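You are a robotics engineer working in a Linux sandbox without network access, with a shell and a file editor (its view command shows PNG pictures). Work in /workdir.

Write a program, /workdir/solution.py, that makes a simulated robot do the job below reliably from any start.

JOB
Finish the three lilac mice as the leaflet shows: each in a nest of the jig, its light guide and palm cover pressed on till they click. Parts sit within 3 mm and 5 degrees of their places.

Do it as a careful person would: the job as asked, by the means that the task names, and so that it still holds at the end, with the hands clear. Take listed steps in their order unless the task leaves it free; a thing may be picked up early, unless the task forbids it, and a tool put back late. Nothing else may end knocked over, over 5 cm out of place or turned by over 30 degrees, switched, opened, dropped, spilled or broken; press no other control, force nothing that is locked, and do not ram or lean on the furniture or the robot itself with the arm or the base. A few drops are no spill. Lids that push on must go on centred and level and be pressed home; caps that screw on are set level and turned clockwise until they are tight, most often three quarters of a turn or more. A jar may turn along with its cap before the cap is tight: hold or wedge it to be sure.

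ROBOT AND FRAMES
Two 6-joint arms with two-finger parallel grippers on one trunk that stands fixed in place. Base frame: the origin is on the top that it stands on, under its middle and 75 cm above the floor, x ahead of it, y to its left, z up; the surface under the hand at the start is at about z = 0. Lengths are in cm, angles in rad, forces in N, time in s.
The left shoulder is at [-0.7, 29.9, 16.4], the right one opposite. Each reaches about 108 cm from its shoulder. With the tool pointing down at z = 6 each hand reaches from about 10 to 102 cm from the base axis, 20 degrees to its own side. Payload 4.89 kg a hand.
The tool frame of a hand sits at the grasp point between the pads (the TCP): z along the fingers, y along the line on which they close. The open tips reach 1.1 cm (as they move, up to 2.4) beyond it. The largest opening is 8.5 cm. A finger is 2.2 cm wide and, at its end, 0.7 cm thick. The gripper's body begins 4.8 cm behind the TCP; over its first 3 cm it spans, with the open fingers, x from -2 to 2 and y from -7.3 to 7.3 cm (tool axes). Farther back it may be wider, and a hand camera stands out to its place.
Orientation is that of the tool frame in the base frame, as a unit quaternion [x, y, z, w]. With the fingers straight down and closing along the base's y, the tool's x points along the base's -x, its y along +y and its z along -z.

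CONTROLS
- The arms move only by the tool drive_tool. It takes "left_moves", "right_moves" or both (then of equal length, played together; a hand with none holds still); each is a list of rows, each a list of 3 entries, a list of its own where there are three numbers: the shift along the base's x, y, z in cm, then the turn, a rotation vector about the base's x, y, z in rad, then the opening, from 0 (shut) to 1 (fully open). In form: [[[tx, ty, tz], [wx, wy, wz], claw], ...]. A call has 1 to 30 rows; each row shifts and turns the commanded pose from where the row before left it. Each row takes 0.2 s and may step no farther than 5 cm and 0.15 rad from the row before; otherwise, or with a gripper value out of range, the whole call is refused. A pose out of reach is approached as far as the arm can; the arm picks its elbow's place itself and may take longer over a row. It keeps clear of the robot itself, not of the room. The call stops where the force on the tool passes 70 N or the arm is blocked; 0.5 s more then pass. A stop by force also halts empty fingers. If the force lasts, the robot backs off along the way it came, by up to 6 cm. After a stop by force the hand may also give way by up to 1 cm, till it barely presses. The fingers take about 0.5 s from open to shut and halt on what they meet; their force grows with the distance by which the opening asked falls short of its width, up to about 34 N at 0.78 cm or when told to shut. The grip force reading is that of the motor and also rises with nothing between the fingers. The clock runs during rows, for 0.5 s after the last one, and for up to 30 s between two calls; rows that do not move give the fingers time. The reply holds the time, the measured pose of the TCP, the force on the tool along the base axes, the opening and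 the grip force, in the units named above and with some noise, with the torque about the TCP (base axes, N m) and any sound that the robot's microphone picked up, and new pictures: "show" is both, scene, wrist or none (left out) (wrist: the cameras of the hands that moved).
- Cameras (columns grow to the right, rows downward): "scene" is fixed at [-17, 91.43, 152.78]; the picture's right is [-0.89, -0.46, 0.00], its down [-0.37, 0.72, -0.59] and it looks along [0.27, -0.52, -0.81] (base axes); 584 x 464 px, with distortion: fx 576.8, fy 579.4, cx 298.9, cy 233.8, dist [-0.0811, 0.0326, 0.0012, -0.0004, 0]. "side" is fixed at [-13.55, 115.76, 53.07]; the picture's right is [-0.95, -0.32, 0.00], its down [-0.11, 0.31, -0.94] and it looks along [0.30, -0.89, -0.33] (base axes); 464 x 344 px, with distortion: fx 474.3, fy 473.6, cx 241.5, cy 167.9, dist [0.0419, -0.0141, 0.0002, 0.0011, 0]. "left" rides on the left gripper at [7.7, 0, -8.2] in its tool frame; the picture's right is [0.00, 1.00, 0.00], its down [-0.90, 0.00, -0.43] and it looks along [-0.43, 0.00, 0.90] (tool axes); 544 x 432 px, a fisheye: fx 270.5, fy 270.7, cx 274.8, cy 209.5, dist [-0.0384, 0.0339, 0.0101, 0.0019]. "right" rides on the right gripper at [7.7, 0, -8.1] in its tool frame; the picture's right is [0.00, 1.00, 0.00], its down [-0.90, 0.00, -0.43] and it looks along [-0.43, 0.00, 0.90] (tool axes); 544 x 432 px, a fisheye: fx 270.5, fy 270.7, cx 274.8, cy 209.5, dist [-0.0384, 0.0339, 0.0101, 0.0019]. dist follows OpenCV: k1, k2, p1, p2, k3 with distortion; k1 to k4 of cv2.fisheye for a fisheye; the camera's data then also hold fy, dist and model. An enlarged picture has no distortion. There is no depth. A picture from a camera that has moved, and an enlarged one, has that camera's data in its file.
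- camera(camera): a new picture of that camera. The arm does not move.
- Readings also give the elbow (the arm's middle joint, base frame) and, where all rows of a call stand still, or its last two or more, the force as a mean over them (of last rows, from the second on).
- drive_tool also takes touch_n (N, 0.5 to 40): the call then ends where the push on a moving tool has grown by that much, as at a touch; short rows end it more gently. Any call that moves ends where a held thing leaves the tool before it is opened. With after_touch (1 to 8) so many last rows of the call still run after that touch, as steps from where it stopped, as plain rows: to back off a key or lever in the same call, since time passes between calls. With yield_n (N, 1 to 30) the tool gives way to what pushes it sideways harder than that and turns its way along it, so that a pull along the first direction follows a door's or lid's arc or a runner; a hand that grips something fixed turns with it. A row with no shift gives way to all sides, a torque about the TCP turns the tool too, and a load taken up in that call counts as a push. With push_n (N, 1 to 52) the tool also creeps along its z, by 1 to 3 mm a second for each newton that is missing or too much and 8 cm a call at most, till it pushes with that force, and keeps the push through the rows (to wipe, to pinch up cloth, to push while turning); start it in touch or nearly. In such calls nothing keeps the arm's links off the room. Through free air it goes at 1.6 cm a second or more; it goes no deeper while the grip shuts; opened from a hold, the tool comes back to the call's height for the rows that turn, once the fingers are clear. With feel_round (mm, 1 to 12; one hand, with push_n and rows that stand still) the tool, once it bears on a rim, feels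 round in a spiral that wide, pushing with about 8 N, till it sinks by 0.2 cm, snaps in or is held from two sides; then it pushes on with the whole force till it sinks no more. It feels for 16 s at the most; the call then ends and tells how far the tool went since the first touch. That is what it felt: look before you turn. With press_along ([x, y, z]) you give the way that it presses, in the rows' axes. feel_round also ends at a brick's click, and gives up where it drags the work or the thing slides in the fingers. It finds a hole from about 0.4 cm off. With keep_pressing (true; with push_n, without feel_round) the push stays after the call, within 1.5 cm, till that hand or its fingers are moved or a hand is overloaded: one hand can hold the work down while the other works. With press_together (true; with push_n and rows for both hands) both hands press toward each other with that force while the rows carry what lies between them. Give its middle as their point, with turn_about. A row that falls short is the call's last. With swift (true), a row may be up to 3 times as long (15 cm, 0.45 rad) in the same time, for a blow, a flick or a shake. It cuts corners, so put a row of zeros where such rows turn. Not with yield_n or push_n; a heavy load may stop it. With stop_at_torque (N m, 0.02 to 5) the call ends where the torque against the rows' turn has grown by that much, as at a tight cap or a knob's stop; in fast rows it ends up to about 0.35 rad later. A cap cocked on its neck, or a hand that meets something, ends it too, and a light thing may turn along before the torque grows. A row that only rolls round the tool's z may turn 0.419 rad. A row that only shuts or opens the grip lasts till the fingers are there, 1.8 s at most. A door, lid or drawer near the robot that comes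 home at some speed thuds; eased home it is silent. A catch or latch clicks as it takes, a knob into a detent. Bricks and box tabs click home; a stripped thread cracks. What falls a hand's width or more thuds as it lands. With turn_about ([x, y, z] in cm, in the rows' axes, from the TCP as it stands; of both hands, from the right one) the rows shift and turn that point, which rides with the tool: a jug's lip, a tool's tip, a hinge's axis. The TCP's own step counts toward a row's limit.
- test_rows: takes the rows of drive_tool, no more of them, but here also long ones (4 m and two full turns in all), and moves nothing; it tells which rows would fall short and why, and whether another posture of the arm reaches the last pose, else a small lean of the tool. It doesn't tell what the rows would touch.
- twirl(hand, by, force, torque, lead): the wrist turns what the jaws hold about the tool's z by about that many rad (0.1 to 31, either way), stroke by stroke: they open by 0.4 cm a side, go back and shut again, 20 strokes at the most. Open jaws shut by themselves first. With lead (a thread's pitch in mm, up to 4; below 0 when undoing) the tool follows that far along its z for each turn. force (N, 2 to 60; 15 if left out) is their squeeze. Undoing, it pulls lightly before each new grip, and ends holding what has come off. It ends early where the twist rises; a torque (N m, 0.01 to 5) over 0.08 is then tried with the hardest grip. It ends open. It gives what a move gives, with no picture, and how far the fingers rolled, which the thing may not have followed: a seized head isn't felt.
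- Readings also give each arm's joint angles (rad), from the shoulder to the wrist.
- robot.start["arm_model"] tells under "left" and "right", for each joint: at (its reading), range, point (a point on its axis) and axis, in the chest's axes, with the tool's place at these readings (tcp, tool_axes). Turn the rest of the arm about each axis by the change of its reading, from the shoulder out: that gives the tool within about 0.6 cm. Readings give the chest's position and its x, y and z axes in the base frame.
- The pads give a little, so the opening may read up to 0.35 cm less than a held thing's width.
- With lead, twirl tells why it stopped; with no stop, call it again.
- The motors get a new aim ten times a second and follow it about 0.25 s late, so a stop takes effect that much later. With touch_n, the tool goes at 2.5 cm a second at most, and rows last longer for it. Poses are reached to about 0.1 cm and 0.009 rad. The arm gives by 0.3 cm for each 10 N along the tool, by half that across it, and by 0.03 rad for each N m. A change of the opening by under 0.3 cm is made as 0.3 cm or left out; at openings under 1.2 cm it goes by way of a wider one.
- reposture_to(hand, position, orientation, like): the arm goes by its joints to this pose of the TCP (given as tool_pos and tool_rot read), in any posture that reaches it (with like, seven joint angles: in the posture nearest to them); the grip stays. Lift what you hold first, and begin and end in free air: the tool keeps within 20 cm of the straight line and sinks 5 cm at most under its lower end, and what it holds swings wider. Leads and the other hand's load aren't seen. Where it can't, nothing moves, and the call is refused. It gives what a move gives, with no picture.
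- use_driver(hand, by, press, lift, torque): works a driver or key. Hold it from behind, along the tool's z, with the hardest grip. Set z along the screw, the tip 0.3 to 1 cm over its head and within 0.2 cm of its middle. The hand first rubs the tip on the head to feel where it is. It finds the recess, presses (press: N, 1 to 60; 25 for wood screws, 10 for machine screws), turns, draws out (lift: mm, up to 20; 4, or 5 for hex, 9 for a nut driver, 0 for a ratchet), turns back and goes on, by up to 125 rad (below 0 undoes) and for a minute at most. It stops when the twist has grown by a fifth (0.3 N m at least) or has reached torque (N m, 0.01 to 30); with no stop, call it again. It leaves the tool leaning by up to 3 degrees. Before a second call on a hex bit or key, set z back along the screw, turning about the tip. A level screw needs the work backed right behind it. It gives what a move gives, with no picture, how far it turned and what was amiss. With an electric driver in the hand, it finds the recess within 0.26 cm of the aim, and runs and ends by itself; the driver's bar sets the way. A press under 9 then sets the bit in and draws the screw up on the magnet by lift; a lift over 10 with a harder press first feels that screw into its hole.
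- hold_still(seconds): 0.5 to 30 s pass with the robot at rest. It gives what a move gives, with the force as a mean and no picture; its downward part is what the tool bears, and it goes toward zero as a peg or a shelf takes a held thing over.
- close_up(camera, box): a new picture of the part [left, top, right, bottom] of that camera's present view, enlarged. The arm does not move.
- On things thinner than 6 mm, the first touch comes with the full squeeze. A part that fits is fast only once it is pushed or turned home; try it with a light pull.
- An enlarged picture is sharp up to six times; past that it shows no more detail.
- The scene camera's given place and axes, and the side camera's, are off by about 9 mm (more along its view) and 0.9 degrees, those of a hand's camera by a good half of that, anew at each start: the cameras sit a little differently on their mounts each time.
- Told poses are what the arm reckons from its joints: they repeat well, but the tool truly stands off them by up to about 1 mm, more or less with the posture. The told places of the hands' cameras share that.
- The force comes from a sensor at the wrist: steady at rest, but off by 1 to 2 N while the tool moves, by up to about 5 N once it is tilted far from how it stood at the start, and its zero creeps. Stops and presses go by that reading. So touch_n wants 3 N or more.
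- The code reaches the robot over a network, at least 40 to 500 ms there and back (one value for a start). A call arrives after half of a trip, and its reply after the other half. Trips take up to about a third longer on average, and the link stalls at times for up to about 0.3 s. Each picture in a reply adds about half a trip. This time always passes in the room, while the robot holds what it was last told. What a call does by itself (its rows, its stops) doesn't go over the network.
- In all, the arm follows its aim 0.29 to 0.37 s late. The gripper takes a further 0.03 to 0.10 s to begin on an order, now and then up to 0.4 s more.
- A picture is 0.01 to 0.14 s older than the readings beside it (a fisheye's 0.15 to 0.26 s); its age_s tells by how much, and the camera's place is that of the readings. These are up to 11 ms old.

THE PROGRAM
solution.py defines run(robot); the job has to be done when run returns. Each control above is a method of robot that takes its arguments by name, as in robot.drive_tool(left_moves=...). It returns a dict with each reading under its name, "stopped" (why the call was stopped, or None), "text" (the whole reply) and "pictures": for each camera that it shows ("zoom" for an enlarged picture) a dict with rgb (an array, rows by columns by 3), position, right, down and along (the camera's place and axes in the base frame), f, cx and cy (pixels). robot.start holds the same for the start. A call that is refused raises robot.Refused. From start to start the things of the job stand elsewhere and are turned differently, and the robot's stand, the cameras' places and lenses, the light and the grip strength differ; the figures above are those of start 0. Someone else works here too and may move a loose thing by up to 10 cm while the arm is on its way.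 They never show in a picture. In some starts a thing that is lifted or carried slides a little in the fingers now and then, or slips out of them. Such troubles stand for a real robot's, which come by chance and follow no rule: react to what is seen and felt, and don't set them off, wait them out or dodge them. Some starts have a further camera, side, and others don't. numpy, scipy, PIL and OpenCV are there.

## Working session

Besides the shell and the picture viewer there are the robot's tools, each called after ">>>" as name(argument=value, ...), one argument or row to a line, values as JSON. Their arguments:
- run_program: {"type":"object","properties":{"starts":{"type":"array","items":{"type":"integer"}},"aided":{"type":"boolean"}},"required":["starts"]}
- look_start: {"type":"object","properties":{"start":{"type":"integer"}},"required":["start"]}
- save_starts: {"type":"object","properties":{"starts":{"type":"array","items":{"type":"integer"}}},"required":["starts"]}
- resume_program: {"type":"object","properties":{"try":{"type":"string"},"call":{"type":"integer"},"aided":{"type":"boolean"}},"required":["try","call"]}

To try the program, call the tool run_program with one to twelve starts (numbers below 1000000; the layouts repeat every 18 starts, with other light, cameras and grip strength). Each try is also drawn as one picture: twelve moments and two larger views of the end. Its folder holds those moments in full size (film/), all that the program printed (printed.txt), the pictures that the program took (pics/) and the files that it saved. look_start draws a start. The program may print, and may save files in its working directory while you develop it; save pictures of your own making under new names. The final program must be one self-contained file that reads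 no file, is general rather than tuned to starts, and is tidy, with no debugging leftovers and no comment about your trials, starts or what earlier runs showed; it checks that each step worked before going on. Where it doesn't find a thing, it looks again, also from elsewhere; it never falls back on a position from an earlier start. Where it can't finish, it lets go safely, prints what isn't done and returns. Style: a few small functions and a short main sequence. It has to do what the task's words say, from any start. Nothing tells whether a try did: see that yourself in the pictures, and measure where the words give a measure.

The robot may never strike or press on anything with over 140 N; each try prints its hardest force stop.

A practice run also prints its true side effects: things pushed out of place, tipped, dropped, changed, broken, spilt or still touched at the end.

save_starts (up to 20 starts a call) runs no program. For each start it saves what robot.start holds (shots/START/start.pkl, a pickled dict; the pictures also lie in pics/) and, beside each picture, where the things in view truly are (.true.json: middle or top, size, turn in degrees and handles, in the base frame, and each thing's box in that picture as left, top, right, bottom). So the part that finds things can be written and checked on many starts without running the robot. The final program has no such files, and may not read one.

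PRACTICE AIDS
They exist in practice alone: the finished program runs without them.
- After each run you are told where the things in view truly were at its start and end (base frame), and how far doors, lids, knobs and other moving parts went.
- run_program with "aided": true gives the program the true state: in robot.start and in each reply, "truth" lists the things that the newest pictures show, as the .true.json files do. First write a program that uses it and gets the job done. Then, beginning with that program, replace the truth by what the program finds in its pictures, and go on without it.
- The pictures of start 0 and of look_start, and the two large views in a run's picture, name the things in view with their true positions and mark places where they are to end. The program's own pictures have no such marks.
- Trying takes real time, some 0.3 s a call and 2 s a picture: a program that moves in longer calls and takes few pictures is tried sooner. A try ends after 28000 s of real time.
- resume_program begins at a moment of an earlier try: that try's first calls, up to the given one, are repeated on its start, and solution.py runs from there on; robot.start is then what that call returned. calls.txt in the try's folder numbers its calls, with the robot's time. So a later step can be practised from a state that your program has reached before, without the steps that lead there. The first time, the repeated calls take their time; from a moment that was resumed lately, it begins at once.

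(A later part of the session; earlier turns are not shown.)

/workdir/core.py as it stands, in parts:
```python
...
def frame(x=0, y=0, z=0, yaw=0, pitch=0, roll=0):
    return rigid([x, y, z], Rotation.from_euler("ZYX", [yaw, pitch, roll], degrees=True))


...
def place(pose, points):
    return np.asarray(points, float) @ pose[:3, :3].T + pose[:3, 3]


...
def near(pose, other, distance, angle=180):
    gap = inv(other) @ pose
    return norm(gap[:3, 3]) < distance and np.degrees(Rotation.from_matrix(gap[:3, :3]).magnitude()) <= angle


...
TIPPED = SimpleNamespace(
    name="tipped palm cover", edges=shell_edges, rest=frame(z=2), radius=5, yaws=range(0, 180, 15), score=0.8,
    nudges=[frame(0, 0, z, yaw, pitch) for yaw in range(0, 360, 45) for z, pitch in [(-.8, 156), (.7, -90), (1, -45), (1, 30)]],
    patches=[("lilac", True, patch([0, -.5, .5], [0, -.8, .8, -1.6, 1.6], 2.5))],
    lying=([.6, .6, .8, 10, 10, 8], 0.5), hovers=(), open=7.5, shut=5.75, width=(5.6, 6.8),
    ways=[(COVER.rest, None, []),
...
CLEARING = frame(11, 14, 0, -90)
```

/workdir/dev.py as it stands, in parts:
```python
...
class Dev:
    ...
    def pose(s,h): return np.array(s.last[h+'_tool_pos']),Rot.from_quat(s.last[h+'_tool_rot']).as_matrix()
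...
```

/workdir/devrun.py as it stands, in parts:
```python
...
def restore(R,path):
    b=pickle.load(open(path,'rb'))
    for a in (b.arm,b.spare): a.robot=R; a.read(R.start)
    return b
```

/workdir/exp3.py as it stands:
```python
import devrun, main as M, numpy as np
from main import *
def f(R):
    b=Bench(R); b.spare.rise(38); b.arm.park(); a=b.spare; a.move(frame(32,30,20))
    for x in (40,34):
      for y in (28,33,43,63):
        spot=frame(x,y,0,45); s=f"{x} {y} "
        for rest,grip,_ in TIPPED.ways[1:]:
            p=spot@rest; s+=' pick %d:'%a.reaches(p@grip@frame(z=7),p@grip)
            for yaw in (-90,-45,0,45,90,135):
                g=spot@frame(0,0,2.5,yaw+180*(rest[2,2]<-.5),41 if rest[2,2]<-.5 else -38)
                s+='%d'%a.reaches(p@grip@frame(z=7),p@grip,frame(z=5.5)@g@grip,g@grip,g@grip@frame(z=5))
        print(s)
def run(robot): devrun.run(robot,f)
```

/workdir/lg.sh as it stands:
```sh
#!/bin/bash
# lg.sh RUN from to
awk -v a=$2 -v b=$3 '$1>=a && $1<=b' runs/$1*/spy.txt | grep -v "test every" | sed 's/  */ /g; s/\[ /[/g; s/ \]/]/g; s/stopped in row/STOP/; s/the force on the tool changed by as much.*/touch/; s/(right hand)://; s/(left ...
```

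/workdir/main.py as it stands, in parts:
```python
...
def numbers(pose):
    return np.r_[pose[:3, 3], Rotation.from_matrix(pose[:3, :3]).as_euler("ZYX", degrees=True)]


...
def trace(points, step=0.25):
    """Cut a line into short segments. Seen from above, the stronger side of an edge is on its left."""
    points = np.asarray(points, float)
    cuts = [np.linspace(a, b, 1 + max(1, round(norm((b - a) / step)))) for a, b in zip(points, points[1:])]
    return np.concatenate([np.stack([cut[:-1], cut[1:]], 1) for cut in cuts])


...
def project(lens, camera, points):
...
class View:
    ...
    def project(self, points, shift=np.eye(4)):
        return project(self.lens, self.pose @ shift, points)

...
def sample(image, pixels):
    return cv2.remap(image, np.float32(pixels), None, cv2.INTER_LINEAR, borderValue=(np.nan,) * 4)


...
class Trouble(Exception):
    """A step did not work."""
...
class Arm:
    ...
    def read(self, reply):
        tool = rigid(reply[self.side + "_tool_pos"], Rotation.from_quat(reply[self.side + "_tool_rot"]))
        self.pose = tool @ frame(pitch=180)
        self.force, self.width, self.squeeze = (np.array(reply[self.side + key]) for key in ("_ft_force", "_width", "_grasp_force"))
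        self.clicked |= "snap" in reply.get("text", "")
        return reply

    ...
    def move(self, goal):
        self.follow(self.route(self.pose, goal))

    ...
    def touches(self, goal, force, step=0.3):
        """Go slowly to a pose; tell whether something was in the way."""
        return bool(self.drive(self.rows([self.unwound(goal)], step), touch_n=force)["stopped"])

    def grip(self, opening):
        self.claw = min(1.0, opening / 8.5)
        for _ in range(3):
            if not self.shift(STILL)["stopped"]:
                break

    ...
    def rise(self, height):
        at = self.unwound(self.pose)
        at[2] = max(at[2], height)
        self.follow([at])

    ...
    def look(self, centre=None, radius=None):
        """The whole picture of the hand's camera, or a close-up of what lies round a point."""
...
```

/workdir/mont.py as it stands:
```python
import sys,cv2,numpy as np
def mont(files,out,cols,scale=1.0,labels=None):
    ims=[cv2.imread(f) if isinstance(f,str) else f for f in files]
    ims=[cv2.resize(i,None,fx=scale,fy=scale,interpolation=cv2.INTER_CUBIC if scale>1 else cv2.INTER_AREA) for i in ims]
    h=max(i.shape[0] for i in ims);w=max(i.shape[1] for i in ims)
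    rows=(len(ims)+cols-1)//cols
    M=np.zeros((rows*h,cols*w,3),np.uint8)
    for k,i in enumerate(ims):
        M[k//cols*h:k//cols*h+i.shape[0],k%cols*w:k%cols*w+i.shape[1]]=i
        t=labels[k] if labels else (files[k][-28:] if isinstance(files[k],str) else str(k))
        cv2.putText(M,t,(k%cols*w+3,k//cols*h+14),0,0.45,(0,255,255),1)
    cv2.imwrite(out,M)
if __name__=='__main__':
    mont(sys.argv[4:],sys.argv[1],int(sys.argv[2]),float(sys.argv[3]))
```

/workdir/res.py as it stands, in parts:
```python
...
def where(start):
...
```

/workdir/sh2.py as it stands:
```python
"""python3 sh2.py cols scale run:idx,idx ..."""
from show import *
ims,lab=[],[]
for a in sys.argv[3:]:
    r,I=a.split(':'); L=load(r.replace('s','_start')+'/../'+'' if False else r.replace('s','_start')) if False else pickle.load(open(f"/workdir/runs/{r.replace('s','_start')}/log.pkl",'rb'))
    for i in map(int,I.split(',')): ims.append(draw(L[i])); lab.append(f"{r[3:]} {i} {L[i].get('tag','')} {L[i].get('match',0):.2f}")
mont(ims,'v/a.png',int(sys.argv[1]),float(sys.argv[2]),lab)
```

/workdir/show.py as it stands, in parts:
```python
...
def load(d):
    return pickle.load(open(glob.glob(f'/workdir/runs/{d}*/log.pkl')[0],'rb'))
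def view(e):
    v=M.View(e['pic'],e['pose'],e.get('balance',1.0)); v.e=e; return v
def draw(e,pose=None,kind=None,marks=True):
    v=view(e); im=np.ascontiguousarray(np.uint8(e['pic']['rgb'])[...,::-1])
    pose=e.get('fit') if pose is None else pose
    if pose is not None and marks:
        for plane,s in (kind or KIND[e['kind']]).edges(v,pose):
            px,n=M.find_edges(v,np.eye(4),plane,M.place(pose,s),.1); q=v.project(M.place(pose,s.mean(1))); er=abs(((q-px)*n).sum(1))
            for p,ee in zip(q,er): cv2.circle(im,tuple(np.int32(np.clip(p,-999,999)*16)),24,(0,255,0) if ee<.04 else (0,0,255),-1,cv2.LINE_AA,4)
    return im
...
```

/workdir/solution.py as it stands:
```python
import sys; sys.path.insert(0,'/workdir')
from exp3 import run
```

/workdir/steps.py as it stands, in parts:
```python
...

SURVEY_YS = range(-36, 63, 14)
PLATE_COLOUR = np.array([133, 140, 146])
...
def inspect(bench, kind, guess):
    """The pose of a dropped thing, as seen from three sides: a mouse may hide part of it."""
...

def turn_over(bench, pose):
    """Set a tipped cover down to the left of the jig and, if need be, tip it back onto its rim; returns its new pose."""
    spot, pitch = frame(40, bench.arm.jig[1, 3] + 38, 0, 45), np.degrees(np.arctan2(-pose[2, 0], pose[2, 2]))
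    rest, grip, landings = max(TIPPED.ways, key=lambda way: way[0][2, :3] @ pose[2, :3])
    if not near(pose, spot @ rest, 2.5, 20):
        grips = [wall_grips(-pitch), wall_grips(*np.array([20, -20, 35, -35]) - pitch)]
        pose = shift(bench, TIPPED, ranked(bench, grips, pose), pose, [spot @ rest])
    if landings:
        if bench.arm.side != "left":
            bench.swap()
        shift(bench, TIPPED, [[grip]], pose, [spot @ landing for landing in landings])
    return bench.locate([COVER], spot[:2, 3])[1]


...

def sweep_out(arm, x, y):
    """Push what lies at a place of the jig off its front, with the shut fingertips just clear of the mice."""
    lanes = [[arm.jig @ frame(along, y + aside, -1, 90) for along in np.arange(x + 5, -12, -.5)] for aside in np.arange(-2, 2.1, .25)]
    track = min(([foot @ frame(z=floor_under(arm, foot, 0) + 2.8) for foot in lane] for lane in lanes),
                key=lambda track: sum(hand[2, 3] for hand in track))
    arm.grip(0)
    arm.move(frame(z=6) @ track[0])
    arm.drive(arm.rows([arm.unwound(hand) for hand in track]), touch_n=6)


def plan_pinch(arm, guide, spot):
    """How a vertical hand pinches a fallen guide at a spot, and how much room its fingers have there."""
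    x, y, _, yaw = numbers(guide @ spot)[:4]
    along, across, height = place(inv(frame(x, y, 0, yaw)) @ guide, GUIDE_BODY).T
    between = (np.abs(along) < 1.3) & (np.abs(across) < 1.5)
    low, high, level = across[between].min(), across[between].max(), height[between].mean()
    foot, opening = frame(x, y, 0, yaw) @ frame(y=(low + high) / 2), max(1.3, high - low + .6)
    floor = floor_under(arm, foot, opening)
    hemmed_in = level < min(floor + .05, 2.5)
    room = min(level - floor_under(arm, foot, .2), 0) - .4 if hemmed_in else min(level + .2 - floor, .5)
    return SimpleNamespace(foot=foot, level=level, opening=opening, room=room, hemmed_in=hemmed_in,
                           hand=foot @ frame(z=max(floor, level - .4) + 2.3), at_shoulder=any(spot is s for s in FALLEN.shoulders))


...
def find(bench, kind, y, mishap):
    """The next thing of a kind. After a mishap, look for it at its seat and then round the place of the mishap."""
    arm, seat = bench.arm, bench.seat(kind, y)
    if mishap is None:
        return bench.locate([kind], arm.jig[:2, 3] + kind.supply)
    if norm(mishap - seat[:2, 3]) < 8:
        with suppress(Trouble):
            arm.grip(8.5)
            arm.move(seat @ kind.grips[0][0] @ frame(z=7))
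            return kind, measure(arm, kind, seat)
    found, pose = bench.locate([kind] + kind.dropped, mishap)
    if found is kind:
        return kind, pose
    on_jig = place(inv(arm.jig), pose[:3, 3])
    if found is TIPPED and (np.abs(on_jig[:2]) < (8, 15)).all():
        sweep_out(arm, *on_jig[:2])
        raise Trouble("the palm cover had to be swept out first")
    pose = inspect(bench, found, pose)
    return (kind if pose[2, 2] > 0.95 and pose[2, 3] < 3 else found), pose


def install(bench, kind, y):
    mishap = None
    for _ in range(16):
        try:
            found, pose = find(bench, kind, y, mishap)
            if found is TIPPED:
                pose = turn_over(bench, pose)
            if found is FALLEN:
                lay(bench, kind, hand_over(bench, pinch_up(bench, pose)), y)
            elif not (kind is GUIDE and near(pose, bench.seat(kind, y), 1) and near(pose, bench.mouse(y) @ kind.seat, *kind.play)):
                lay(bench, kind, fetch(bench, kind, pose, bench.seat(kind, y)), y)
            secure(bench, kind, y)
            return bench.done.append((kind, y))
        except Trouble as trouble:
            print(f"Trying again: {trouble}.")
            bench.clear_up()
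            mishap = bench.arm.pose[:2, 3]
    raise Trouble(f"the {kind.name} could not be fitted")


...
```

>>> run_program(
  starts=[0],
  aided=true,
)

```text
start 0: the program ran to its end; ended at 59 s after 117 calls; force stops 0; side effects: none; picture: runs/046_start0/film.png
truly, at the start (base frame, cm): bare lilac mouse middle [26.8, 18.0, 1.9], turned -22.0 degrees; bare lilac mouse middle [42.2, 19.2, 1.9], turned -19.0 degrees; bare lilac mouse middle [23.6, 35.3, 1.9], turned 176.0 degrees; pink light guide middle [28.8, -33.8, 1.6], turned -90.0 degrees; lilac palm cover middle [28.0, -43.6, 1.6], turned -89.0 degrees; pink light guide middle [37.0, -33.8, 1.6], turned -90.0 degrees; lilac palm cover middle [36.7, -42.6, 1.6], turned -92.0 degrees; pink light guide middle [45.2, -33.8, 1.6], turned -90.0 degrees; lilac palm cover middle [45.7, -42.6, 1.6], turned -82.0 degrees; left mouse button middle [43.1, 16.1, 2.7], turned to -0.0 degrees (shut 0.0, open 1.0); yellow speed button middle [41.9, 18.3, 3.4], slid to -0.0 (shut 0.0, open 0.1); scroll wheel middle [41.1, 16.0, 2.4], turned to -0.0 degrees (shut 0.0, open 360.0); yellow thumb button middle [44.7, 17.0, 2.2], slid to -0.0 (shut 0.0, open 0.1); leaflet middle [65.3, -10.2, 13.3], turned -90.0 degrees; right mouse button middle [39.6, 17.3, 2.7], turned to -0.0 degrees (shut 0.0, open 1.0); yellow thumb button middle [29.2, 15.7, 2.2], slid to -0.0 (shut 0.0, open 0.1)
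truly, at the end (base frame, cm): bare lilac mouse middle [26.8, 18.0, 1.9], turned -22.0 degrees; bare lilac mouse middle [42.2, 19.2, 1.9], turned -19.0 degrees; bare lilac mouse middle [23.6, 35.3, 1.9], turned 176.0 degrees; pink light guide middle [28.8, -33.8, 1.6], turned -90.0 degrees; lilac palm cover middle [28.0, -43.6, 1.6], turned -89.0 degrees; pink light guide middle [37.0, -33.8, 1.6], turned -90.0 degrees; lilac palm cover middle [36.7, -42.6, 1.6], turned -92.0 degrees; pink light guide middle [45.2, -33.8, 1.6], turned -90.0 degrees; lilac palm cover middle [45.7, -42.6, 1.6], turned -82.0 degrees; yellow speed button middle [23.7, 36.2, 3.4], slid to -0.0 (shut 0.0, open 0.1); right mouse button middle [25.6, 37.8, 2.7], turned to -0.0 degrees (shut 0.0, open 1.0); scroll wheel middle [23.9, 38.7, 2.4], turned to -0.0 degrees (shut 0.0, open 360.0); left mouse button middle [22.0, 38.1, 2.7], turned to -0.0 degrees (shut 0.0, open 1.0); yellow speed button middle [26.4, 17.1, 3.4], slid to -0.0 (shut 0.0, open 0.1); yellow thumb button middle [20.6, 36.8, 2.2], slid to -0.0 (shut 0.0, open 0.1); yellow speed button middle [41.9, 18.3, 3.4], slid to -0.0 (shut 0.0, open 0.1)
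truly, parts that move: left mouse button turns from 0 (shut) to 1 (open) degrees: -0 at the start, -0 to -0 on the way, -0 at the end; yellow speed button slides from 0 (shut) to 1 (open) mm: -0 at the start, -0 to -0 on the way, -0 at the end; scroll wheel turns from 0 (shut) to 360 (open) degrees: -0 at the start, -0 to -0 on the way, -0 at the end; yellow thumb button slides from 0 (shut) to 1 (open) mm: -0 at the start, -0 to -0 on the way, -0 at the end; right mouse button turns from 0 (shut) to 1 (open) degrees: -0 at the start, -0 to -0 on the way, -0 at the end
40 28  pick 1:101100 pick 1:111100
40 33  pick 1:111000 pick 1:111100
40 43  pick 1:111100 pick 1:111100
40 63  pick 1:110110 pick 1:111110
34 28  pick 1:101100 pick 1:111100
34 33  pick 1:111000 pick 1:111100
34 43  pick 1:111100 pick 0:000000
34 63  pick 1:111110 pick 1:111110
calls 117 pics 0 t 18.1 real 95
```

```bash
cd /workdir; sed -i 's/for _ in range(16):/for _ in range(ATTEMPTS):/' steps.py; sed -i 's/^SURVEY_YS = range(-36, 63, 14)/SURVEY_YS, ATTEMPTS = range(-36, 63, 14), 16/' steps.py; cat core.py arm.py steps.py > main.py; printf "import sys; sys.path.insert(0,'/workdir')\nimport main; main.ATTEMPTS=5\nfrom res import run\n" > solution.py
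```

```text
(no output)
```

>>> resume_program(
  try="041_start316",
  call=1026,
  aided=true,
)

```text
start 316: the program ran to its end; ended at 2081 s after 107 calls; force stops 0; side effects: none; picture: runs/047_start316/film.png
truly, at the start (base frame, cm): bare lilac mouse middle [42.6, 18.4, 1.9], turned 89.0 degrees; bare lilac mouse middle [14.1, 10.5, 1.9], turned -99.0 degrees; bare lilac mouse middle [21.8, 36.2, 1.9], turned 137.0 degrees; pink light guide middle [28.8, -33.8, 1.6], turned -90.0 degrees; lilac palm cover middle [27.5, -42.8, 1.6], turned -94.0 degrees; pink light guide middle [37.0, -33.8, 1.6], turned -90.0 degrees; lilac palm cover middle [37.8, -43.5, 1.6], turned -89.0 degrees; pink light guide middle [45.2, -33.8, 1.6], turned -90.0 degrees; lilac palm cover middle [45.7, -42.6, 1.6], turned -86.0 degrees; leaflet middle [63.3, -7.0, 13.3], turned -92.0 degrees; right mouse button middle [45.2, 16.5, 2.7], turned to -0.0 degrees (shut 0.0, open 1.0); scroll wheel middle [46.1, 18.3, 2.4], turned to -0.0 degrees (shut 0.0, open 360.0); yellow speed button middle [43.6, 18.3, 3.4], slid to -0.0 (shut 0.0, open 0.1); left mouse button middle [45.3, 20.1, 2.7], turned to -0.0 degrees (shut 0.0, open 1.0); yellow thumb button middle [43.9, 21.4, 2.2], slid to -0.0 (shut 0.0, open 0.1); yellow scroll wheel middle [36.0, -79.5, 1.8], turned -90.0 degrees
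truly, at the end (base frame, cm): bare lilac mouse middle [37.6, -20.0, 2.9], turned -89.0 degrees; bare lilac mouse middle [37.7, 0.1, 2.9], turned -91.0 degrees; bare lilac mouse middle [37.7, -9.9, 2.9], turned -88.0 degrees; pink light guide middle [38.8, 0.0, 3.8], turned -91.0 degrees; lilac palm cover middle [41.5, -9.8, 3.4], turned -89.0 degrees; pink light guide middle [38.7, -9.9, 3.8], turned 92.0 degrees; lilac palm cover middle [41.5, -19.9, 3.4], turned -89.0 degrees; pink light guide middle [38.7, -20.0, 3.8], turned 91.0 degrees; lilac palm cover middle [41.6, 0.0, 3.4], turned -91.0 degrees; yellow speed button middle [36.8, 0.1, 4.4], slid to -0.0 (shut 0.0, open 0.1); left mouse button middle [35.1, -1.7, 3.7], turned to -0.0 degrees (shut 0.0, open 1.0); right mouse button middle [35.1, 1.9, 3.7], turned to -0.0 degrees (shut 0.0, open 1.0); yellow thumb button middle [36.4, -3.0, 3.2], slid to -0.0 (shut 0.0, open 0.1); scroll wheel middle [34.3, 0.1, 3.4], turned to 1.4 degrees (shut 0.0, open 360.0); yellow speed button middle [36.7, -9.9, 4.4], slid to -0.0 (shut 0.0, open 0.1); right mouse button middle [35.0, -8.2, 3.7], turned to -0.0 degrees (shut 0.0, open 1.0)
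truly, parts that move: right mouse button turns from 0 (shut) to 1 (open) degrees: -0 at the start, -0 to -0 on the way, -0 at the end; scroll wheel turns from 0 (shut) to 360 (open) degrees: -0 at the start, -0 to 1.4 on the way, 1.4 at the end; yellow speed button slides from 0 (shut) to 1 (open) mm: -0 at the start, -0 to -0 on the way, -0 at the end; left mouse button turns from 0 (shut) to 1 (open) degrees: -0 at the start, -0 to -0 on the way, -0 at the end; yellow thumb button slides from 0 (shut) to 1 (open) mm: -0 at the start, -0 to -0 on the way, -0 at the end; left mouse button turns from 0 (shut) to 1 (open) degrees: -0 at the start, -0 to -0 on the way, -0 at the end; left mouse button turns from 0 (shut) to 1 (open) degrees: -0 at the start, -0 to -0 on the way, -0 at the end; right mouse button turns from 0 (shut) to 1 (open) degrees: -0 at the start, -0 to -0 on the way, -0 at the end
103 DONE palm cover 10
calls 107 pics 18 t 2081.1 real 383
```

>>> resume_program(
  try="041_start313",
  call=895,
  aided=true,
)

```text
start 313: the program ran to its end; ended at 2611 s after 115 calls; force stops 0; side effects: none; picture: runs/048_start313/film.png
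truly, at the start (base frame, cm): bare lilac mouse middle [26.9, 20.9, 1.9], turned 124.0 degrees; bare lilac mouse middle [53.9, 21.6, 1.9], turned 19.0 degrees; bare lilac mouse middle [23.0, 40.0, 1.9], turned 96.0 degrees; pink light guide middle [23.8, -28.8, 1.6], turned -90.0 degrees; lilac palm cover middle [23.5, -37.1, 1.6], turned -86.0 degrees; pink light guide middle [32.0, -28.8, 1.6], turned -90.0 degrees; lilac palm cover middle [32.9, -37.2, 1.6], turned -89.0 degrees; pink light guide middle [40.2, -28.8, 1.6], turned -90.0 degrees; lilac palm cover middle [40.6, -38.5, 1.6], turned -82.0 degrees; leaflet middle [58.7, -10.1, 13.3], turned -81.0 degrees; right mouse button middle [53.1, 18.5, 2.7], turned to -0.0 degrees (shut 0.0, open 1.0); scroll wheel middle [55.0, 18.3, 2.4], turned to -0.0 degrees (shut 0.0, open 360.0); left mouse button middle [56.5, 19.7, 2.7], turned to -0.0 degrees (shut 0.0, open 1.0); yellow speed button middle [54.2, 20.7, 3.4], slid to -0.0 (shut 0.0, open 0.1); right mouse button middle [30.1, 20.8, 2.7], turned to -0.0 degrees (shut 0.0, open 1.0); scroll wheel middle [29.8, 22.8, 2.4], turned to -0.0 degrees (shut 0.0, open 360.0)
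truly, at the end (base frame, cm): bare lilac mouse middle [32.6, -15.2, 2.9], turned -90.0 degrees; bare lilac mouse middle [32.6, -4.8, 2.9], turned -90.0 degrees; bare lilac mouse middle [32.7, 5.0, 2.9], turned -90.0 degrees; pink light guide middle [33.7, -4.8, 3.8], turned -89.0 degrees; lilac palm cover middle [31.4, -10.2, 2.9], turned 148.0 degrees; pink light guide middle [33.7, -15.2, 3.8], turned -90.0 degrees; lilac palm cover middle [36.5, -4.8, 3.4], turned -90.0 degrees; pink light guide middle [33.8, 5.0, 3.8], turned 90.0 degrees; lilac palm cover middle [36.5, -15.2, 3.4], turned -90.0 degrees; yellow speed button middle [31.7, -15.2, 4.4], slid to -0.0 (shut 0.0, open 0.1); yellow thumb button middle [31.4, -7.8, 3.2], slid to -0.0 (shut 0.0, open 0.1); yellow speed button middle [31.7, -4.8, 4.4], slid to -0.0 (shut 0.0, open 0.1); right mouse button middle [30.0, -13.4, 3.7], turned to -0.0 degrees (shut 0.0, open 1.0); left mouse button middle [30.0, -6.6, 3.7], turned to -0.0 degrees (shut 0.0, open 1.0); scroll wheel middle [29.2, -15.2, 3.4], turned to -0.0 degrees (shut 0.0, open 360.0); left mouse button middle [30.0, -17.0, 3.7], turned to -0.0 degrees (shut 0.0, open 1.0)
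truly, parts that move: right mouse button turns from 0 (shut) to 1 (open) degrees: -0 at the start, -0 to -0 on the way, -0 at the end; scroll wheel turns from 0 (shut) to 360 (open) degrees: -0 at the start, -0 to -0 on the way, -0 at the end; left mouse button turns from 0 (shut) to 1 (open) degrees: -0 at the start, -0 to -0 on the way, -0 at the end; yellow speed button slides from 0 (shut) to 1 (open) mm: -0 at the start, -0 to -0 on the way, -0 at the end; right mouse button turns from 0 (shut) to 1 (open) degrees: -0 at the start, -0 to -0 on the way, -0 at the end; scroll wheel turns from 0 (shut) to 360 (open) degrees: -0 at the start, -0 to -0 on the way, -0 at the end; yellow thumb button slides from 0 (shut) to 1 (open) mm: -0 at the start, -0 to -0 on the way, -0 at the end; scroll wheel turns from 0 (shut) to 360 (open) degrees: -0 at the start, -7.4 to -0 on the way, -0 at the end
, in install
    raise Trouble(f"the {kind.name} could not be fitted")
main.Trouble: the palm cover could not be fitted

calls 115 pics 40 t 2610.6 real 750
```

>>> resume_program(
  try="040_start306",
  call=254,
  aided=true,
)

```text
start 306: the program ran to its end; ended at 760 s after 101 calls; force stops 0; side effects: none; picture: runs/049_start306/film.png
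truly, at the start (base frame, cm): bare lilac mouse middle [26.8, 18.0, 1.9], turned -22.0 degrees; bare lilac mouse middle [42.2, 19.2, 1.9], turned -19.0 degrees; bare lilac mouse middle [23.6, 35.3, 1.9], turned 176.0 degrees; pink light guide middle [28.8, -33.8, 1.6], turned -90.0 degrees; lilac palm cover middle [28.0, -43.6, 1.6], turned -89.0 degrees; pink light guide middle [37.0, -33.8, 1.6], turned -90.0 degrees; lilac palm cover middle [36.7, -42.6, 1.6], turned -92.0 degrees; pink light guide middle [45.2, -33.8, 1.6], turned -90.0 degrees; lilac palm cover middle [45.7, -42.6, 1.6], turned -82.0 degrees; leaflet middle [65.3, -10.2, 13.3], turned -90.0 degrees; left mouse button middle [43.1, 16.1, 2.7], turned to -0.0 degrees (shut 0.0, open 1.0); scroll wheel middle [41.1, 16.0, 2.4], turned to -0.0 degrees (shut 0.0, open 360.0); yellow thumb button middle [44.7, 17.0, 2.2], slid to -0.0 (shut 0.0, open 0.1); yellow speed button middle [41.9, 18.3, 3.4], slid to -0.0 (shut 0.0, open 0.1); right mouse button middle [39.6, 17.3, 2.7], turned to -0.0 degrees (shut 0.0, open 1.0); yellow thumb button middle [29.2, 15.7, 2.2], slid to -0.0 (shut 0.0, open 0.1)
truly, at the end (base frame, cm): bare lilac mouse middle [37.6, -10.0, 2.9], turned -91.0 degrees; bare lilac mouse middle [37.6, -20.0, 2.9], turned -90.0 degrees; bare lilac mouse middle [37.6, 0.0, 2.9], turned -90.0 degrees; pink light guide middle [28.8, -33.8, 1.6], turned -90.0 degrees; lilac palm cover middle [28.0, -43.6, 1.6], turned -89.0 degrees; pink light guide middle [38.6, -10.0, 3.8], turned -91.0 degrees; lilac palm cover middle [36.7, -42.6, 1.6], turned -92.0 degrees; pink light guide middle [38.7, -20.0, 3.8], turned -90.0 degrees; lilac palm cover middle [45.7, -42.6, 1.6], turned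 -82.0 degrees; yellow speed button middle [36.6, -10.0, 4.4], slid to -0.0 (shut 0.0, open 0.1); right mouse button middle [35.0, -8.1, 3.7], turned to -0.0 degrees (shut 0.0, open 1.0); left mouse button middle [34.9, -11.8, 3.7], turned to -0.0 degrees (shut 0.0, open 1.0); yellow thumb button middle [36.3, -13.1, 3.2], slid to -0.0 (shut 0.0, open 0.1); scroll wheel middle [34.1, -10.0, 3.4], turned to -0.5 degrees (shut 0.0, open 360.0); yellow thumb button middle [36.4, -3.1, 3.2], slid to -0.0 (shut 0.0, open 0.1); right mouse button middle [34.9, -18.2, 3.7], turned to -0.0 degrees (shut 0.0, open 1.0)
truly, parts that move: left mouse button turns from 0 (shut) to 1 (open) degrees: -0 at the start, -0 to -0 on the way, -0 at the end; scroll wheel turns from 0 (shut) to 360 (open) degrees: -0 at the start, -0.8 to -0 on the way, -0.5 at the end; yellow thumb button slides from 0 (shut) to 1 (open) mm: -0 at the start, -0 to -0 on the way, -0 at the end; yellow speed button slides from 0 (shut) to 1 (open) mm: -0 at the start, -0 to -0 on the way, -0 at the end; right mouse button turns from 0 (shut) to 1 (open) degrees: -0 at the start, -0 to -0 on the way, -0 at the end; right mouse button turns from 0 (shut) to 1 (open) degrees: -0 at the start, -0 to -0 on the way, -0 at the end; right mouse button turns from 0 (shut) to 1 (open) degrees: -0 at the start, -0 to -0 on the way, -0 at the end; right mouse button turns from 0 (shut) to 1 (open) degrees: -0 at the start, -0 to -0 on the way, -0 at the end
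97 DONE guide 0
calls 101 pics 18 t 760.0 real 336
```

```bash
cd /workdir; ./lg.sh 048_start313 0 200 150 | grep -E " [MI] |PRINT|STOP|leant|touch_n|R l.*[34]\.[0-9]\] [0-9][0-9]" | sed 's/head pan.*//; s/PRINT Trying again://' | head -30; python3 - <<'EOF'
import pickle
L=pickle.load(open('runs/048_start313/log.pkl','rb'))
print([(i,e['n']) for i,e in enumerate(L) if e['tag']=='recognise'])
EOF
```

```text
8 M find l cover #0 m=0.50 NONE at [36.26 5.05 3.18 0.01] d [-0.23 -0.03 -0.23 -0.09 -5.18 -0.36] err [-0.34 10.05 -0.22] -1.0 tilt 0
13 R l tipped #2 m=[0.26 0.5] at [33.21 -9.42 2.6 -115.37 27.8 -15.52] [34.1, -9.0, 3.8] 37
17 R l tipped #4 m=[0.18 0.5] at [32.92 -9.29 2.85 -117.34 41.93 -11.] [34.1, -9.0, 3.8] 37
21 R l tipped #6 m=[0.3 0.68] at [34.28 -9.49 2.75 -2.68 -62.2 84.02] [34.1, -9.0, 3.8] 37
25 R l tipped #8 m=[0.27 0.63] at [33.58 -9.61 3.12 -78.64 52.07 19.71] [34.1, -9.0, 3.8] 37
28 l 30 {'touch_n': 6} t 2309.8 p [32.89, -10.32, 3.81] F [-1.1, -1.9, 0.6] w 0.0 g 27.9 STOP 17  touch
28  the palm cover had to be swept out first.
40 l 30 {'touch_n': 6} t 2342.6 p [35.53, -10.31, 4.6] F [-0.1, 0.7, 1.2] w 0.0 g 31.2 STOP 5  touch
40  the palm cover had to be swept out first.
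63 l 30 {'touch_n': 6} t 2422.5 p [35.48, -10.23, 5.68] F [0.0, 0.8, 0.7] w 0.0 g 31.3 STOP 2  touch
63  the palm cover had to be swept out first.
88 l 30 {'touch_n': 6} t 2520.8 p [35.53, -10.32, 4.59] F [0.3, 0.8, 1.7] w 0.0 g 31.0 STOP 6  touch
88  the palm cover had to be swept out first.
111 l 30 {'touch_n': 6} t 2603.5 p [35.5, -10.33, 4.74] F [0.7, 1.3, 1.4] w 0.0 g 30.6 STOP 7  touch
111  the palm cover had to be swept out first.
[(2, 13), (4, 17), (6, 21), (8, 25), (10, 37), (12, 49), (13, 50), (15, 54), (16, 55), (18, 59), (19, 60), (21, 72), (22, 73), (23, 74), (25, 78), (26, 79), (28, 83), (29, 84), (30, 85), (32, 97), (33, 98), (35, 102), (36, 103), (38, 107), (39, 108)]
```

```bash
cd /workdir; python3 sh2.py 3 0.75 048s313:4,10,15; ./lg.sh 048_start313 26 42 150 | sed 's/head pan.*//' | grep " l "
```

```text
26 l 4 t 2297.8 p [31.99, -21.91, 38.03] F [0.0, 0.9, 0.4] w 0.0 g 27.7 
27 l 23 t 2303.3 p [39.27, -10.3, 9.75] F [-0.6, 0.8, 1.3] w 0.0 g 27.5 
28 l 30 {'touch_n': 6} t 2309.8 p [32.89, -10.32, 3.81] F [-1.1, -1.9, 0.6] w 0.0 g 27.9 STOP 17  touch
29 l 4 t 2311.6 p [32.91, -10.3, 3.81] F [-1.0, -1.9, 0.6] w 0.0 g 27.4 
30 l 4 t 2313.3 p [32.92, -10.3, 3.81] F [-1.0, -1.7, 0.7] w 0.0 g 27.3 
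31 l 5 t 2315.2 p [32.86, -10.24, 8.77] F [-0.7, 0.7, 0.6] w 0.0 g 28.5 
32 l 4 t 2316.9 p [32.87, -10.23, 10.5] F [-0.8, 0.8, 0.9] w 0.0 g 27.4 
33 l 4 t 2319.1 p [32.87, -10.24, 10.49] F [-0.8, 1.0, 0.8] w 8.53 g 0.1 
35 l 21 t 2324.5 p [31.99, -8.03, 37.94] F [-0.2, 0.6, -0.2] w 8.53 g 0.2 
37 R l tipped #10 m=[0.26 0.8] at [30.93 -11.07 3.53 -109.23 53.59 4.83] [32.3, -10.1, 2.9] 113
38 l 4 t 2333.4 p [31.98, -8.02, 37.95] F [-0.1, 0.8, 0.7] w 0.0 g 31.2 
39 l 22 t 2338.8 p [35.95, -10.28, 10.5] F [-1.1, 1.0, 0.5] w 0.0 g 31.4 
40 l 30 {'touch_n': 6} t 2342.6 p [35.53, -10.31, 4.6] F [-0.1, 0.7, 1.2] w 0.0 g 31.2 STOP 5  touch
41 l 4 t 2344.4 p [35.57, -10.31, 4.61] F [-0.1, 0.7, 1.0] w 0.0 g 31.0 
42 l 4 t 2346.1 p [35.57, -10.31, 4.61] F [0.3, 0.4, 1.2] w 0.0 g 31.3 
```

View /workdir/v/a.png

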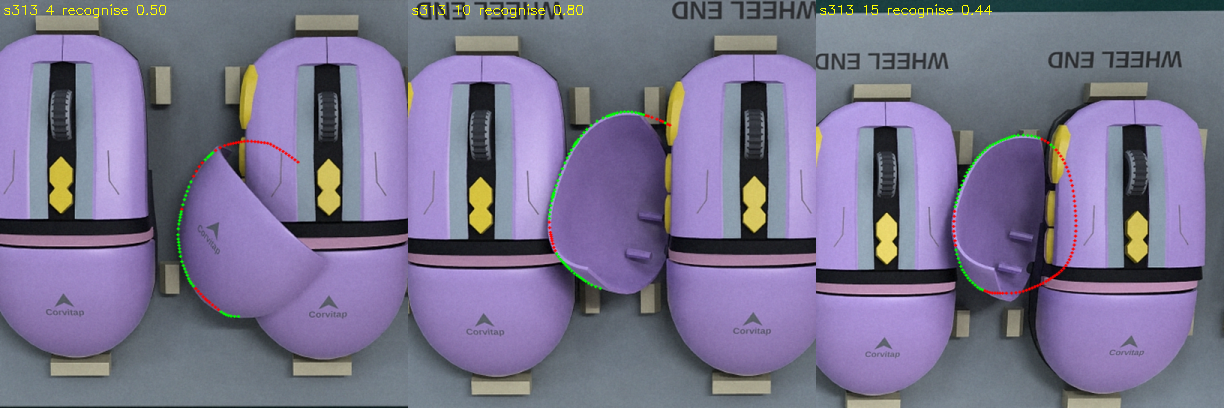

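```bash
cd /workdir; python3 - <<'EOF'
s=open('steps.py').read()
a=s.index('def sweep_out('); b=s.index('def plan_pinch(')
s=s[:a]+s[b:]
old='''def turn_over('''
new='''def lift_out(arm, gap):
    """Take a cover from a gap between the mice, whichever way up it is."""
    arm.grip(8.5)
    arm.move(gap @ frame(0, 0, 10, 90))
    arm.touches(gap @ frame(0, 0, 3.3, 90), 4)
    for opening in np.arange(6.6, 2, -.4):
        arm.grip(opening)
        if arm.squeeze > 4:
            break
    arm.put_back_at = CLEARING @ frame(z=2.4)
    raise Trouble("the palm cover has to be set down first")


def turn_over('''
s=s.replace(old,new)
a=s.index('    on_jig = place(inv(arm.jig)'); b=s.index('    pose = inspect(bench, found, pose)')
s=s[:a]+'''    for gap in (arm.jig @ frame((inv(arm.jig) @ pose)[0, 3], y) for y in (-5, 5)):
        if found is TIPPED and near(gap, arm.jig, 9) and norm((pose - gap)[:2, 3]) < 2.5:
            lift_out(arm, gap)
'''+s[b:]
open('steps.py','w').write(s)
EOF
cat core.py arm.py steps.py > main.py
```

```text
(no output)
```

>>> resume_program(
  try="041_start313",
  call=895,
  aided=true,
)

```text
start 313: the program ran to its end; ended at 2447 s after 90 calls; force stops 0; side effects: none; picture: runs/050_start313/film.png
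truly, at the start (base frame, cm): bare lilac mouse middle [26.9, 20.9, 1.9], turned 124.0 degrees; bare lilac mouse middle [53.9, 21.6, 1.9], turned 19.0 degrees; bare lilac mouse middle [23.0, 40.0, 1.9], turned 96.0 degrees; pink light guide middle [23.8, -28.8, 1.6], turned -90.0 degrees; lilac palm cover middle [23.5, -37.1, 1.6], turned -86.0 degrees; pink light guide middle [32.0, -28.8, 1.6], turned -90.0 degrees; lilac palm cover middle [32.9, -37.2, 1.6], turned -89.0 degrees; pink light guide middle [40.2, -28.8, 1.6], turned -90.0 degrees; lilac palm cover middle [40.6, -38.5, 1.6], turned -82.0 degrees; leaflet middle [58.7, -10.1, 13.3], turned -81.0 degrees; right mouse button middle [53.1, 18.5, 2.7], turned to -0.0 degrees (shut 0.0, open 1.0); scroll wheel middle [55.0, 18.3, 2.4], turned to -0.0 degrees (shut 0.0, open 360.0); left mouse button middle [56.5, 19.7, 2.7], turned to -0.0 degrees (shut 0.0, open 1.0); yellow speed button middle [54.2, 20.7, 3.4], slid to -0.0 (shut 0.0, open 0.1); right mouse button middle [30.1, 20.8, 2.7], turned to -0.0 degrees (shut 0.0, open 1.0); scroll wheel middle [29.8, 22.8, 2.4], turned to -0.0 degrees (shut 0.0, open 360.0)
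truly, at the end (base frame, cm): bare lilac mouse middle [32.6, -15.0, 2.9], turned -90.0 degrees; bare lilac mouse middle [32.7, -5.0, 2.9], turned -89.0 degrees; bare lilac mouse middle [32.7, 5.0, 2.9], turned -90.0 degrees; pink light guide middle [33.8, -5.0, 3.8], turned -88.0 degrees; lilac palm cover middle [36.6, 5.0, 3.4], turned -90.0 degrees; pink light guide middle [33.7, -15.0, 3.8], turned -90.0 degrees; lilac palm cover middle [36.6, -5.0, 3.4], turned -89.0 degrees; pink light guide middle [33.8, 5.0, 3.8], turned 90.0 degrees; lilac palm cover middle [36.5, -15.0, 3.4], turned -90.0 degrees; yellow speed button middle [31.8, 5.0, 4.4], slid to -0.0 (shut 0.0, open 0.1); right mouse button middle [30.1, 6.8, 3.7], turned to -0.0 degrees (shut 0.0, open 1.0); left mouse button middle [30.1, 3.2, 3.7], turned to -0.0 degrees (shut 0.0, open 1.0); yellow thumb button middle [31.5, 1.9, 3.2], slid to -0.0 (shut 0.0, open 0.1); scroll wheel middle [29.3, 5.0, 3.4], turned to -0.0 degrees (shut 0.0, open 360.0); yellow speed button middle [31.7, -5.0, 4.4], slid to -0.0 (shut 0.0, open 0.1); right mouse button middle [30.0, -3.2, 3.7], turned to -0.0 degrees (shut 0.0, open 1.0)
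truly, parts that move: right mouse button turns from 0 (shut) to 1 (open) degrees: -0 at the start, -0 to -0 on the way, -0 at the end; scroll wheel turns from 0 (shut) to 360 (open) degrees: -0 at the start, -0 to -0 on the way, -0 at the end; left mouse button turns from 0 (shut) to 1 (open) degrees: -0 at the start, -0 to -0 on the way, -0 at the end; yellow speed button slides from 0 (shut) to 1 (open) mm: -0 at the start, -0 to -0 on the way, -0 at the end; right mouse button turns from 0 (shut) to 1 (open) degrees: -0 at the start, -0 to -0 on the way, -0 at the end; scroll wheel turns from 0 (shut) to 360 (open) degrees: -0 at the start, -0 to -0 on the way, -0 at the end; yellow thumb button slides from 0 (shut) to 1 (open) mm: -0 at the start, -0 to -0 on the way, -0 at the end; scroll wheel turns from 0 (shut) to 360 (open) degrees: -0 at the start, -7.4 to -0 on the way, -0 at the end
86 DONE palm cover 10
calls 90 pics 19 t 2447.3 real 290
```

```bash
cd /workdir; cp main.py keep/main_050.py; cat > exp4.py <<'EOF'
import devrun, res, main as M, numpy as np, pickle
from main import *
def f(R):
    d,(n,name,y)=res.where(R.start); b=devrun.restore(R,f'{d}bench{n}.pkl'); a=b.arm if b.arm.pose[0,3]>0 else b.spare
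    a.put_back_at=None; a.claw=1.; a.grip(8.5); a.rise(20)
    t=[t for t in R.truth if t['name']=='bare lilac mouse' and t['tilt']>60]; print(a.side,t)
    a.move(frame(32,20,38,0,12)); a.look()
    t=[t for t in R.truth if t['name']=='bare lilac mouse' and t['tilt']>60]; print(t); c=np.array(t[0]['centre'])
    a.look(c,8)
    for yaw in (-70,0,70): a.move(frame(*c[:2],15,yaw)); a.look(c,8)
def run(robot): devrun.run(robot,f)
EOF
printf "import sys; sys.path.insert(0,'/workdir')\nfrom exp4 import run\n" > solution.py; ls runs/032_start204 | head
```

```text
bench52.pkl
calls.txt
film
film.png
log.pkl
pics
printed.txt
solution.py
spy.txt
```

>>> resume_program(
  try="032_start204",
  call=71,
  aided=true,
)

```text
start 204: the program ran to its end; ended at 172 s after 11 calls; force stops 0; side effects: none; picture: runs/051_start204/film.png
truly, at the start (base frame, cm): bare lilac mouse middle [21.1, 11.2, 1.9], turned -70.0 degrees; bare lilac mouse middle [43.5, 16.3, 1.9], turned 135.0 degrees; bare lilac mouse middle [21.5, 36.8, 1.9], turned -147.0 degrees; pink light guide middle [28.8, -33.8, 1.6], turned -90.0 degrees; lilac palm cover middle [27.8, -44.0, 1.6], turned -95.0 degrees; pink light guide middle [37.0, -33.8, 1.6], turned -90.0 degrees; lilac palm cover middle [37.1, -43.4, 1.6], turned -79.0 degrees; pink light guide middle [45.2, -33.8, 1.6], turned -90.0 degrees; lilac palm cover middle [45.2, -43.1, 1.6], turned -90.0 degrees; leaflet middle [64.4, 3.4, 13.3], turned -91.0 degrees; yellow scroll wheel middle [36.0, -79.5, 1.8], turned -90.0 degrees; brass weight middle [43.0, -80.0, 0.8], turned -90.0 degrees; green circuit board middle [36.6, -89.2, 2.1], turned -90.0 degrees; yellow speed button middle [44.2, 17.0, 3.4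], slid to -0.0 (shut 0.0, open 0.1); right mouse button middle [46.7, 17.0, 2.7], turned to -0.0 degrees (shut 0.0, open 1.0); scroll wheel middle [46.0, 18.8, 2.4], turned to -0.0 degrees (shut 0.0, open 360.0)
truly, at the end (base frame, cm): bare lilac mouse middle [20.7, 11.4, 1.9], turned -71.0 degrees; bare lilac mouse middle [25.4, 7.7, 2.7], turned -38.0 degrees; bare lilac mouse middle [21.5, 36.8, 1.9], turned -147.0 degrees; pink light guide middle [28.8, -33.8, 1.6], turned -90.0 degrees; lilac palm cover middle [27.8, -44.0, 1.6], turned -95.0 degrees; pink light guide middle [37.0, -33.8, 1.6], turned -90.0 degrees; lilac palm cover middle [37.1, -43.4, 1.6], turned -79.0 degrees; pink light guide middle [45.2, -33.8, 1.6], turned -90.0 degrees; lilac palm cover middle [45.2, -43.1, 1.6], turned -90.0 degrees; right mouse button middle [25.1, 10.9, 2.7], turned to -0.0 degrees (shut 0.0, open 1.0); yellow speed button middle [19.8, 11.1, 3.4], slid to -0.0 (shut 0.0, open 0.1); scroll wheel middle [26.9, 10.6, 1.8], turned to -17.9 degrees (shut 0.0, open 360.0); yellow thumb button middle [20.5, 8.1, 2.2], slid to -0.0 (shut 0.0, open 0.1); yellow speed button middle [25.0, 8.7, 1.3], slid to -0.0 (shut 0.0, open 0.1); left mouse button middle [18.8, 8.8, 2.7], turned to -0.0 degrees (shut 0.0, open 1.0); left mouse button middle [27.6, 9.1, 0.7], turned to -0.0 degrees (shut 0.0, open 1.0)
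truly, parts that move: yellow speed button slides from 0 (shut) to 1 (open) mm: -0 at the start, -0 to -0 on the way, -0 at the end; right mouse button turns from 0 (shut) to 1 (open) degrees: -0 at the start, -0 to -0 on the way, -0 at the end; scroll wheel turns from 0 (shut) to 360 (open) degrees: -0 at the start, -17.9 to -0 on the way, -17.9 at the end; left mouse button turns from 0 (shut) to 1 (open) degrees: -0 at the start, -0 to -0 on the way, -0 at the end; yellow thumb button slides from 0 (shut) to 1 (open) mm: -0 at the start, -0 to -0 on the way, -0 at the end; right mouse button turns from 0 (shut) to 1 (open) degrees: -0 at the start, -0 to -0 on the way, -0 at the end; right mouse button turns from 0 (shut) to 1 (open) degrees: -0 at the start, -0 to -0 on the way, -0 at the end; right mouse button turns from 0 (shut) to 1 (open) degrees: -0 at the start, -0 to -0 on the way, -0 at the end
left [{'name': 'bare lilac mouse', 'centre': [25.4, 7.7, 2.7], 'size': [6.6, 12.6, 3.9], 'yaw': -38.0, 'tilt': 145, 'foot_top_z': [-1.7, 7.1]}]
[{'name': 'bare lilac mouse', 'centre': [25.4, 7.7, 2.7], 'size': [6.6, 12.6, 3.9], 'yaw': -38.0, 'tilt': 145, 'foot_top_z': [-1.7, 7.1]}]
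calls 11 pics 5 t 171.5 real 31
```

```bash
cd /workdir; python3 - <<'EOF'
from show import *
L=load('051_start204'); mont([draw(e,marks=False) for e in L[1:5]],'v/a.png',4,.62,['']*4)
EOF
```

```text
(no output)
```

View /workdir/v/a.png

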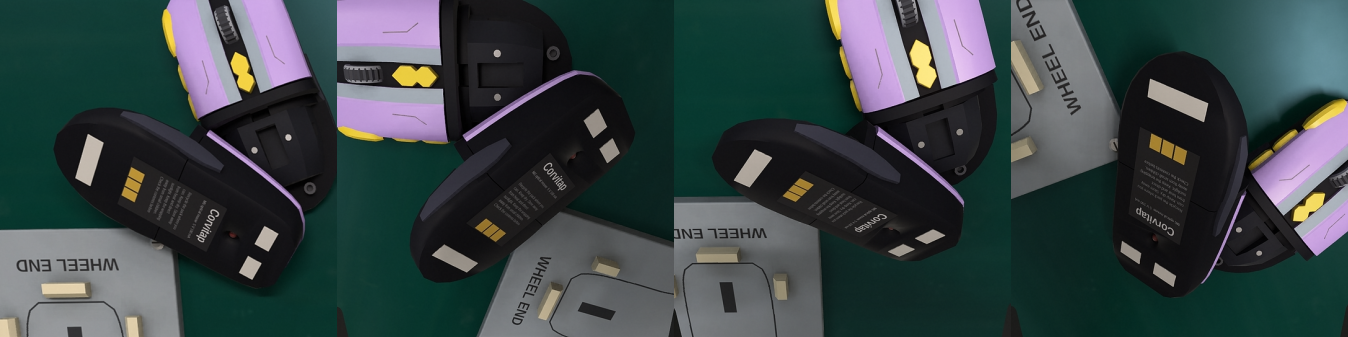

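```bash
cd /workdir; cat > t19.py <<'EOF'
from show import *
from main import *
from scipy.optimize import least_squares
np.set_printoptions(suppress=True,precision=2,linewidth=200)
L=load('051_start204'); V=[view(e) for e in L[1:5]]
def pads(p):
    x0,x1,w,a0,a1,b0,b1=p
    box=lambda x0,x1,y0,y1: trace([(x0,y0,0),(x1,y0,0),(x1,y1,0),(x0,y1,0),(x0,y0,0)])
    return np.concatenate([box(x0,x1,-w,w),box(a0,a1,b0,b1),box(a0,a1,-b1,-b0)])
def ray(v,px): 
    d=v.pose[:3,:3]@np.r_[(px[0]-v.lens['cx'])/v.lens['f'],(px[1]-v.lens['cy'])/v.lens['f'],1]; return d/norm(d)
def tri(pxs):
    A=sum(np.eye(3)-np.outer(d,d) for d in [ray(v,p) for v,p in zip(V,pxs)]); b=sum((np.eye(3)-np.outer(d,d))@v.pose[:3,3] for v,d in [(v,ray(v,p)) for v,p in zip(V,pxs)]); return np.linalg.solve(A,b)
k=1/.62
C=[tri([(np.array(p)-(337.3*i,0))*k for i,p in enumerate(P)]) for P in ([(90,160),(455,258),(752,168),(1178,101)],[(266,239),(595,123),(929,237),(1164,275)],[(251,268),(609,150),(901,251),(1131,254)])]
print(C); f=(C[1]+C[2])/2; x=(C[0]-f)/norm(C[0]-f); y=C[1]-C[2]; y-=x*(x@y); y/=norm(y); z=np.cross(x,y)
if z[2]>0: y,z=-y,-z
P=np.eye(4); P[:3,:3]=np.c_[x,y,z]; P[:3,3]=f+x*((np.array([25.4,7.7,2.7])-f)@x)
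print(place(inv(P),C),place(inv(P),[25.4,7.7,2.7]),numbers(P))
ims=[]
for v in V:
    g=np.stack(np.meshgrid(np.arange(-7,7,.02),np.arange(-3.5,3.5,.02)),-1); im=sample(v.planes['light'],v.project(place(P,np.dstack([g,0*g[...,0]]))))
    n,lab,st,_=cv2.connectedComponentsWithStats(np.uint8(np.nan_to_num(im)>110))
    print([(round(s[0]*.02-7,2),round((s[0]+s[2])*.02-7,2),round(s[1]*.02-3.5,2),round((s[1]+s[3])*.02-3.5,2)) for s in st[1:].tolist() if 900<s[4]<12000 and s[4]>.8*s[2]*s[3]])
EOF
python3 t19.py
```

```text
[array([24.05,  3.63,  5.08]), array([28.06, 12.02,  4.25]), array([29.64, 10.85,  3.  ])]
[[ 4.49  0.    0.  ]
 [-4.77  1.17 -0.  ]
 [-4.8  -1.17 -0.  ]] [ 0.   -0.1   1.96] [  26.38    7.41    4.37 -121.65   -9.02  147.03]
[(-5.2, -4.38, -1.88, -0.44), (4.08, 4.92, -1.58, 1.44), (1.84, 2.54, -1.04, -0.44), (1.84, 2.54, -0.34, 0.26), (1.86, 2.56, 0.34, 0.94), (-5.2, -4.38, 0.5, 1.92)]
[(-5.14, -4.34, -1.8, -0.4), (4.12, 4.96, -1.54, 1.46), (-5.14, -4.32, 0.54, 1.94)]
[(-5.14, -4.32, -1.9, -0.48), (4.1, 4.92, -1.64, 1.38), (1.88, 2.56, -1.08, -0.5), (1.88, 2.56, -0.4, 0.18), (1.88, 2.56, 0.28, 0.86), (-5.16, -4.34, 0.44, 1.88)]
[(-5.16, -4.34, -1.88, -0.48), (4.08, 4.9, -1.56, 1.44), (1.86, 2.54, -1.04, -0.44), (1.86, 2.54, -0.34, 0.24), (1.86, 2.54, 0.34, 0.94), (-5.18, -4.36, 0.5, 1.9)]
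```

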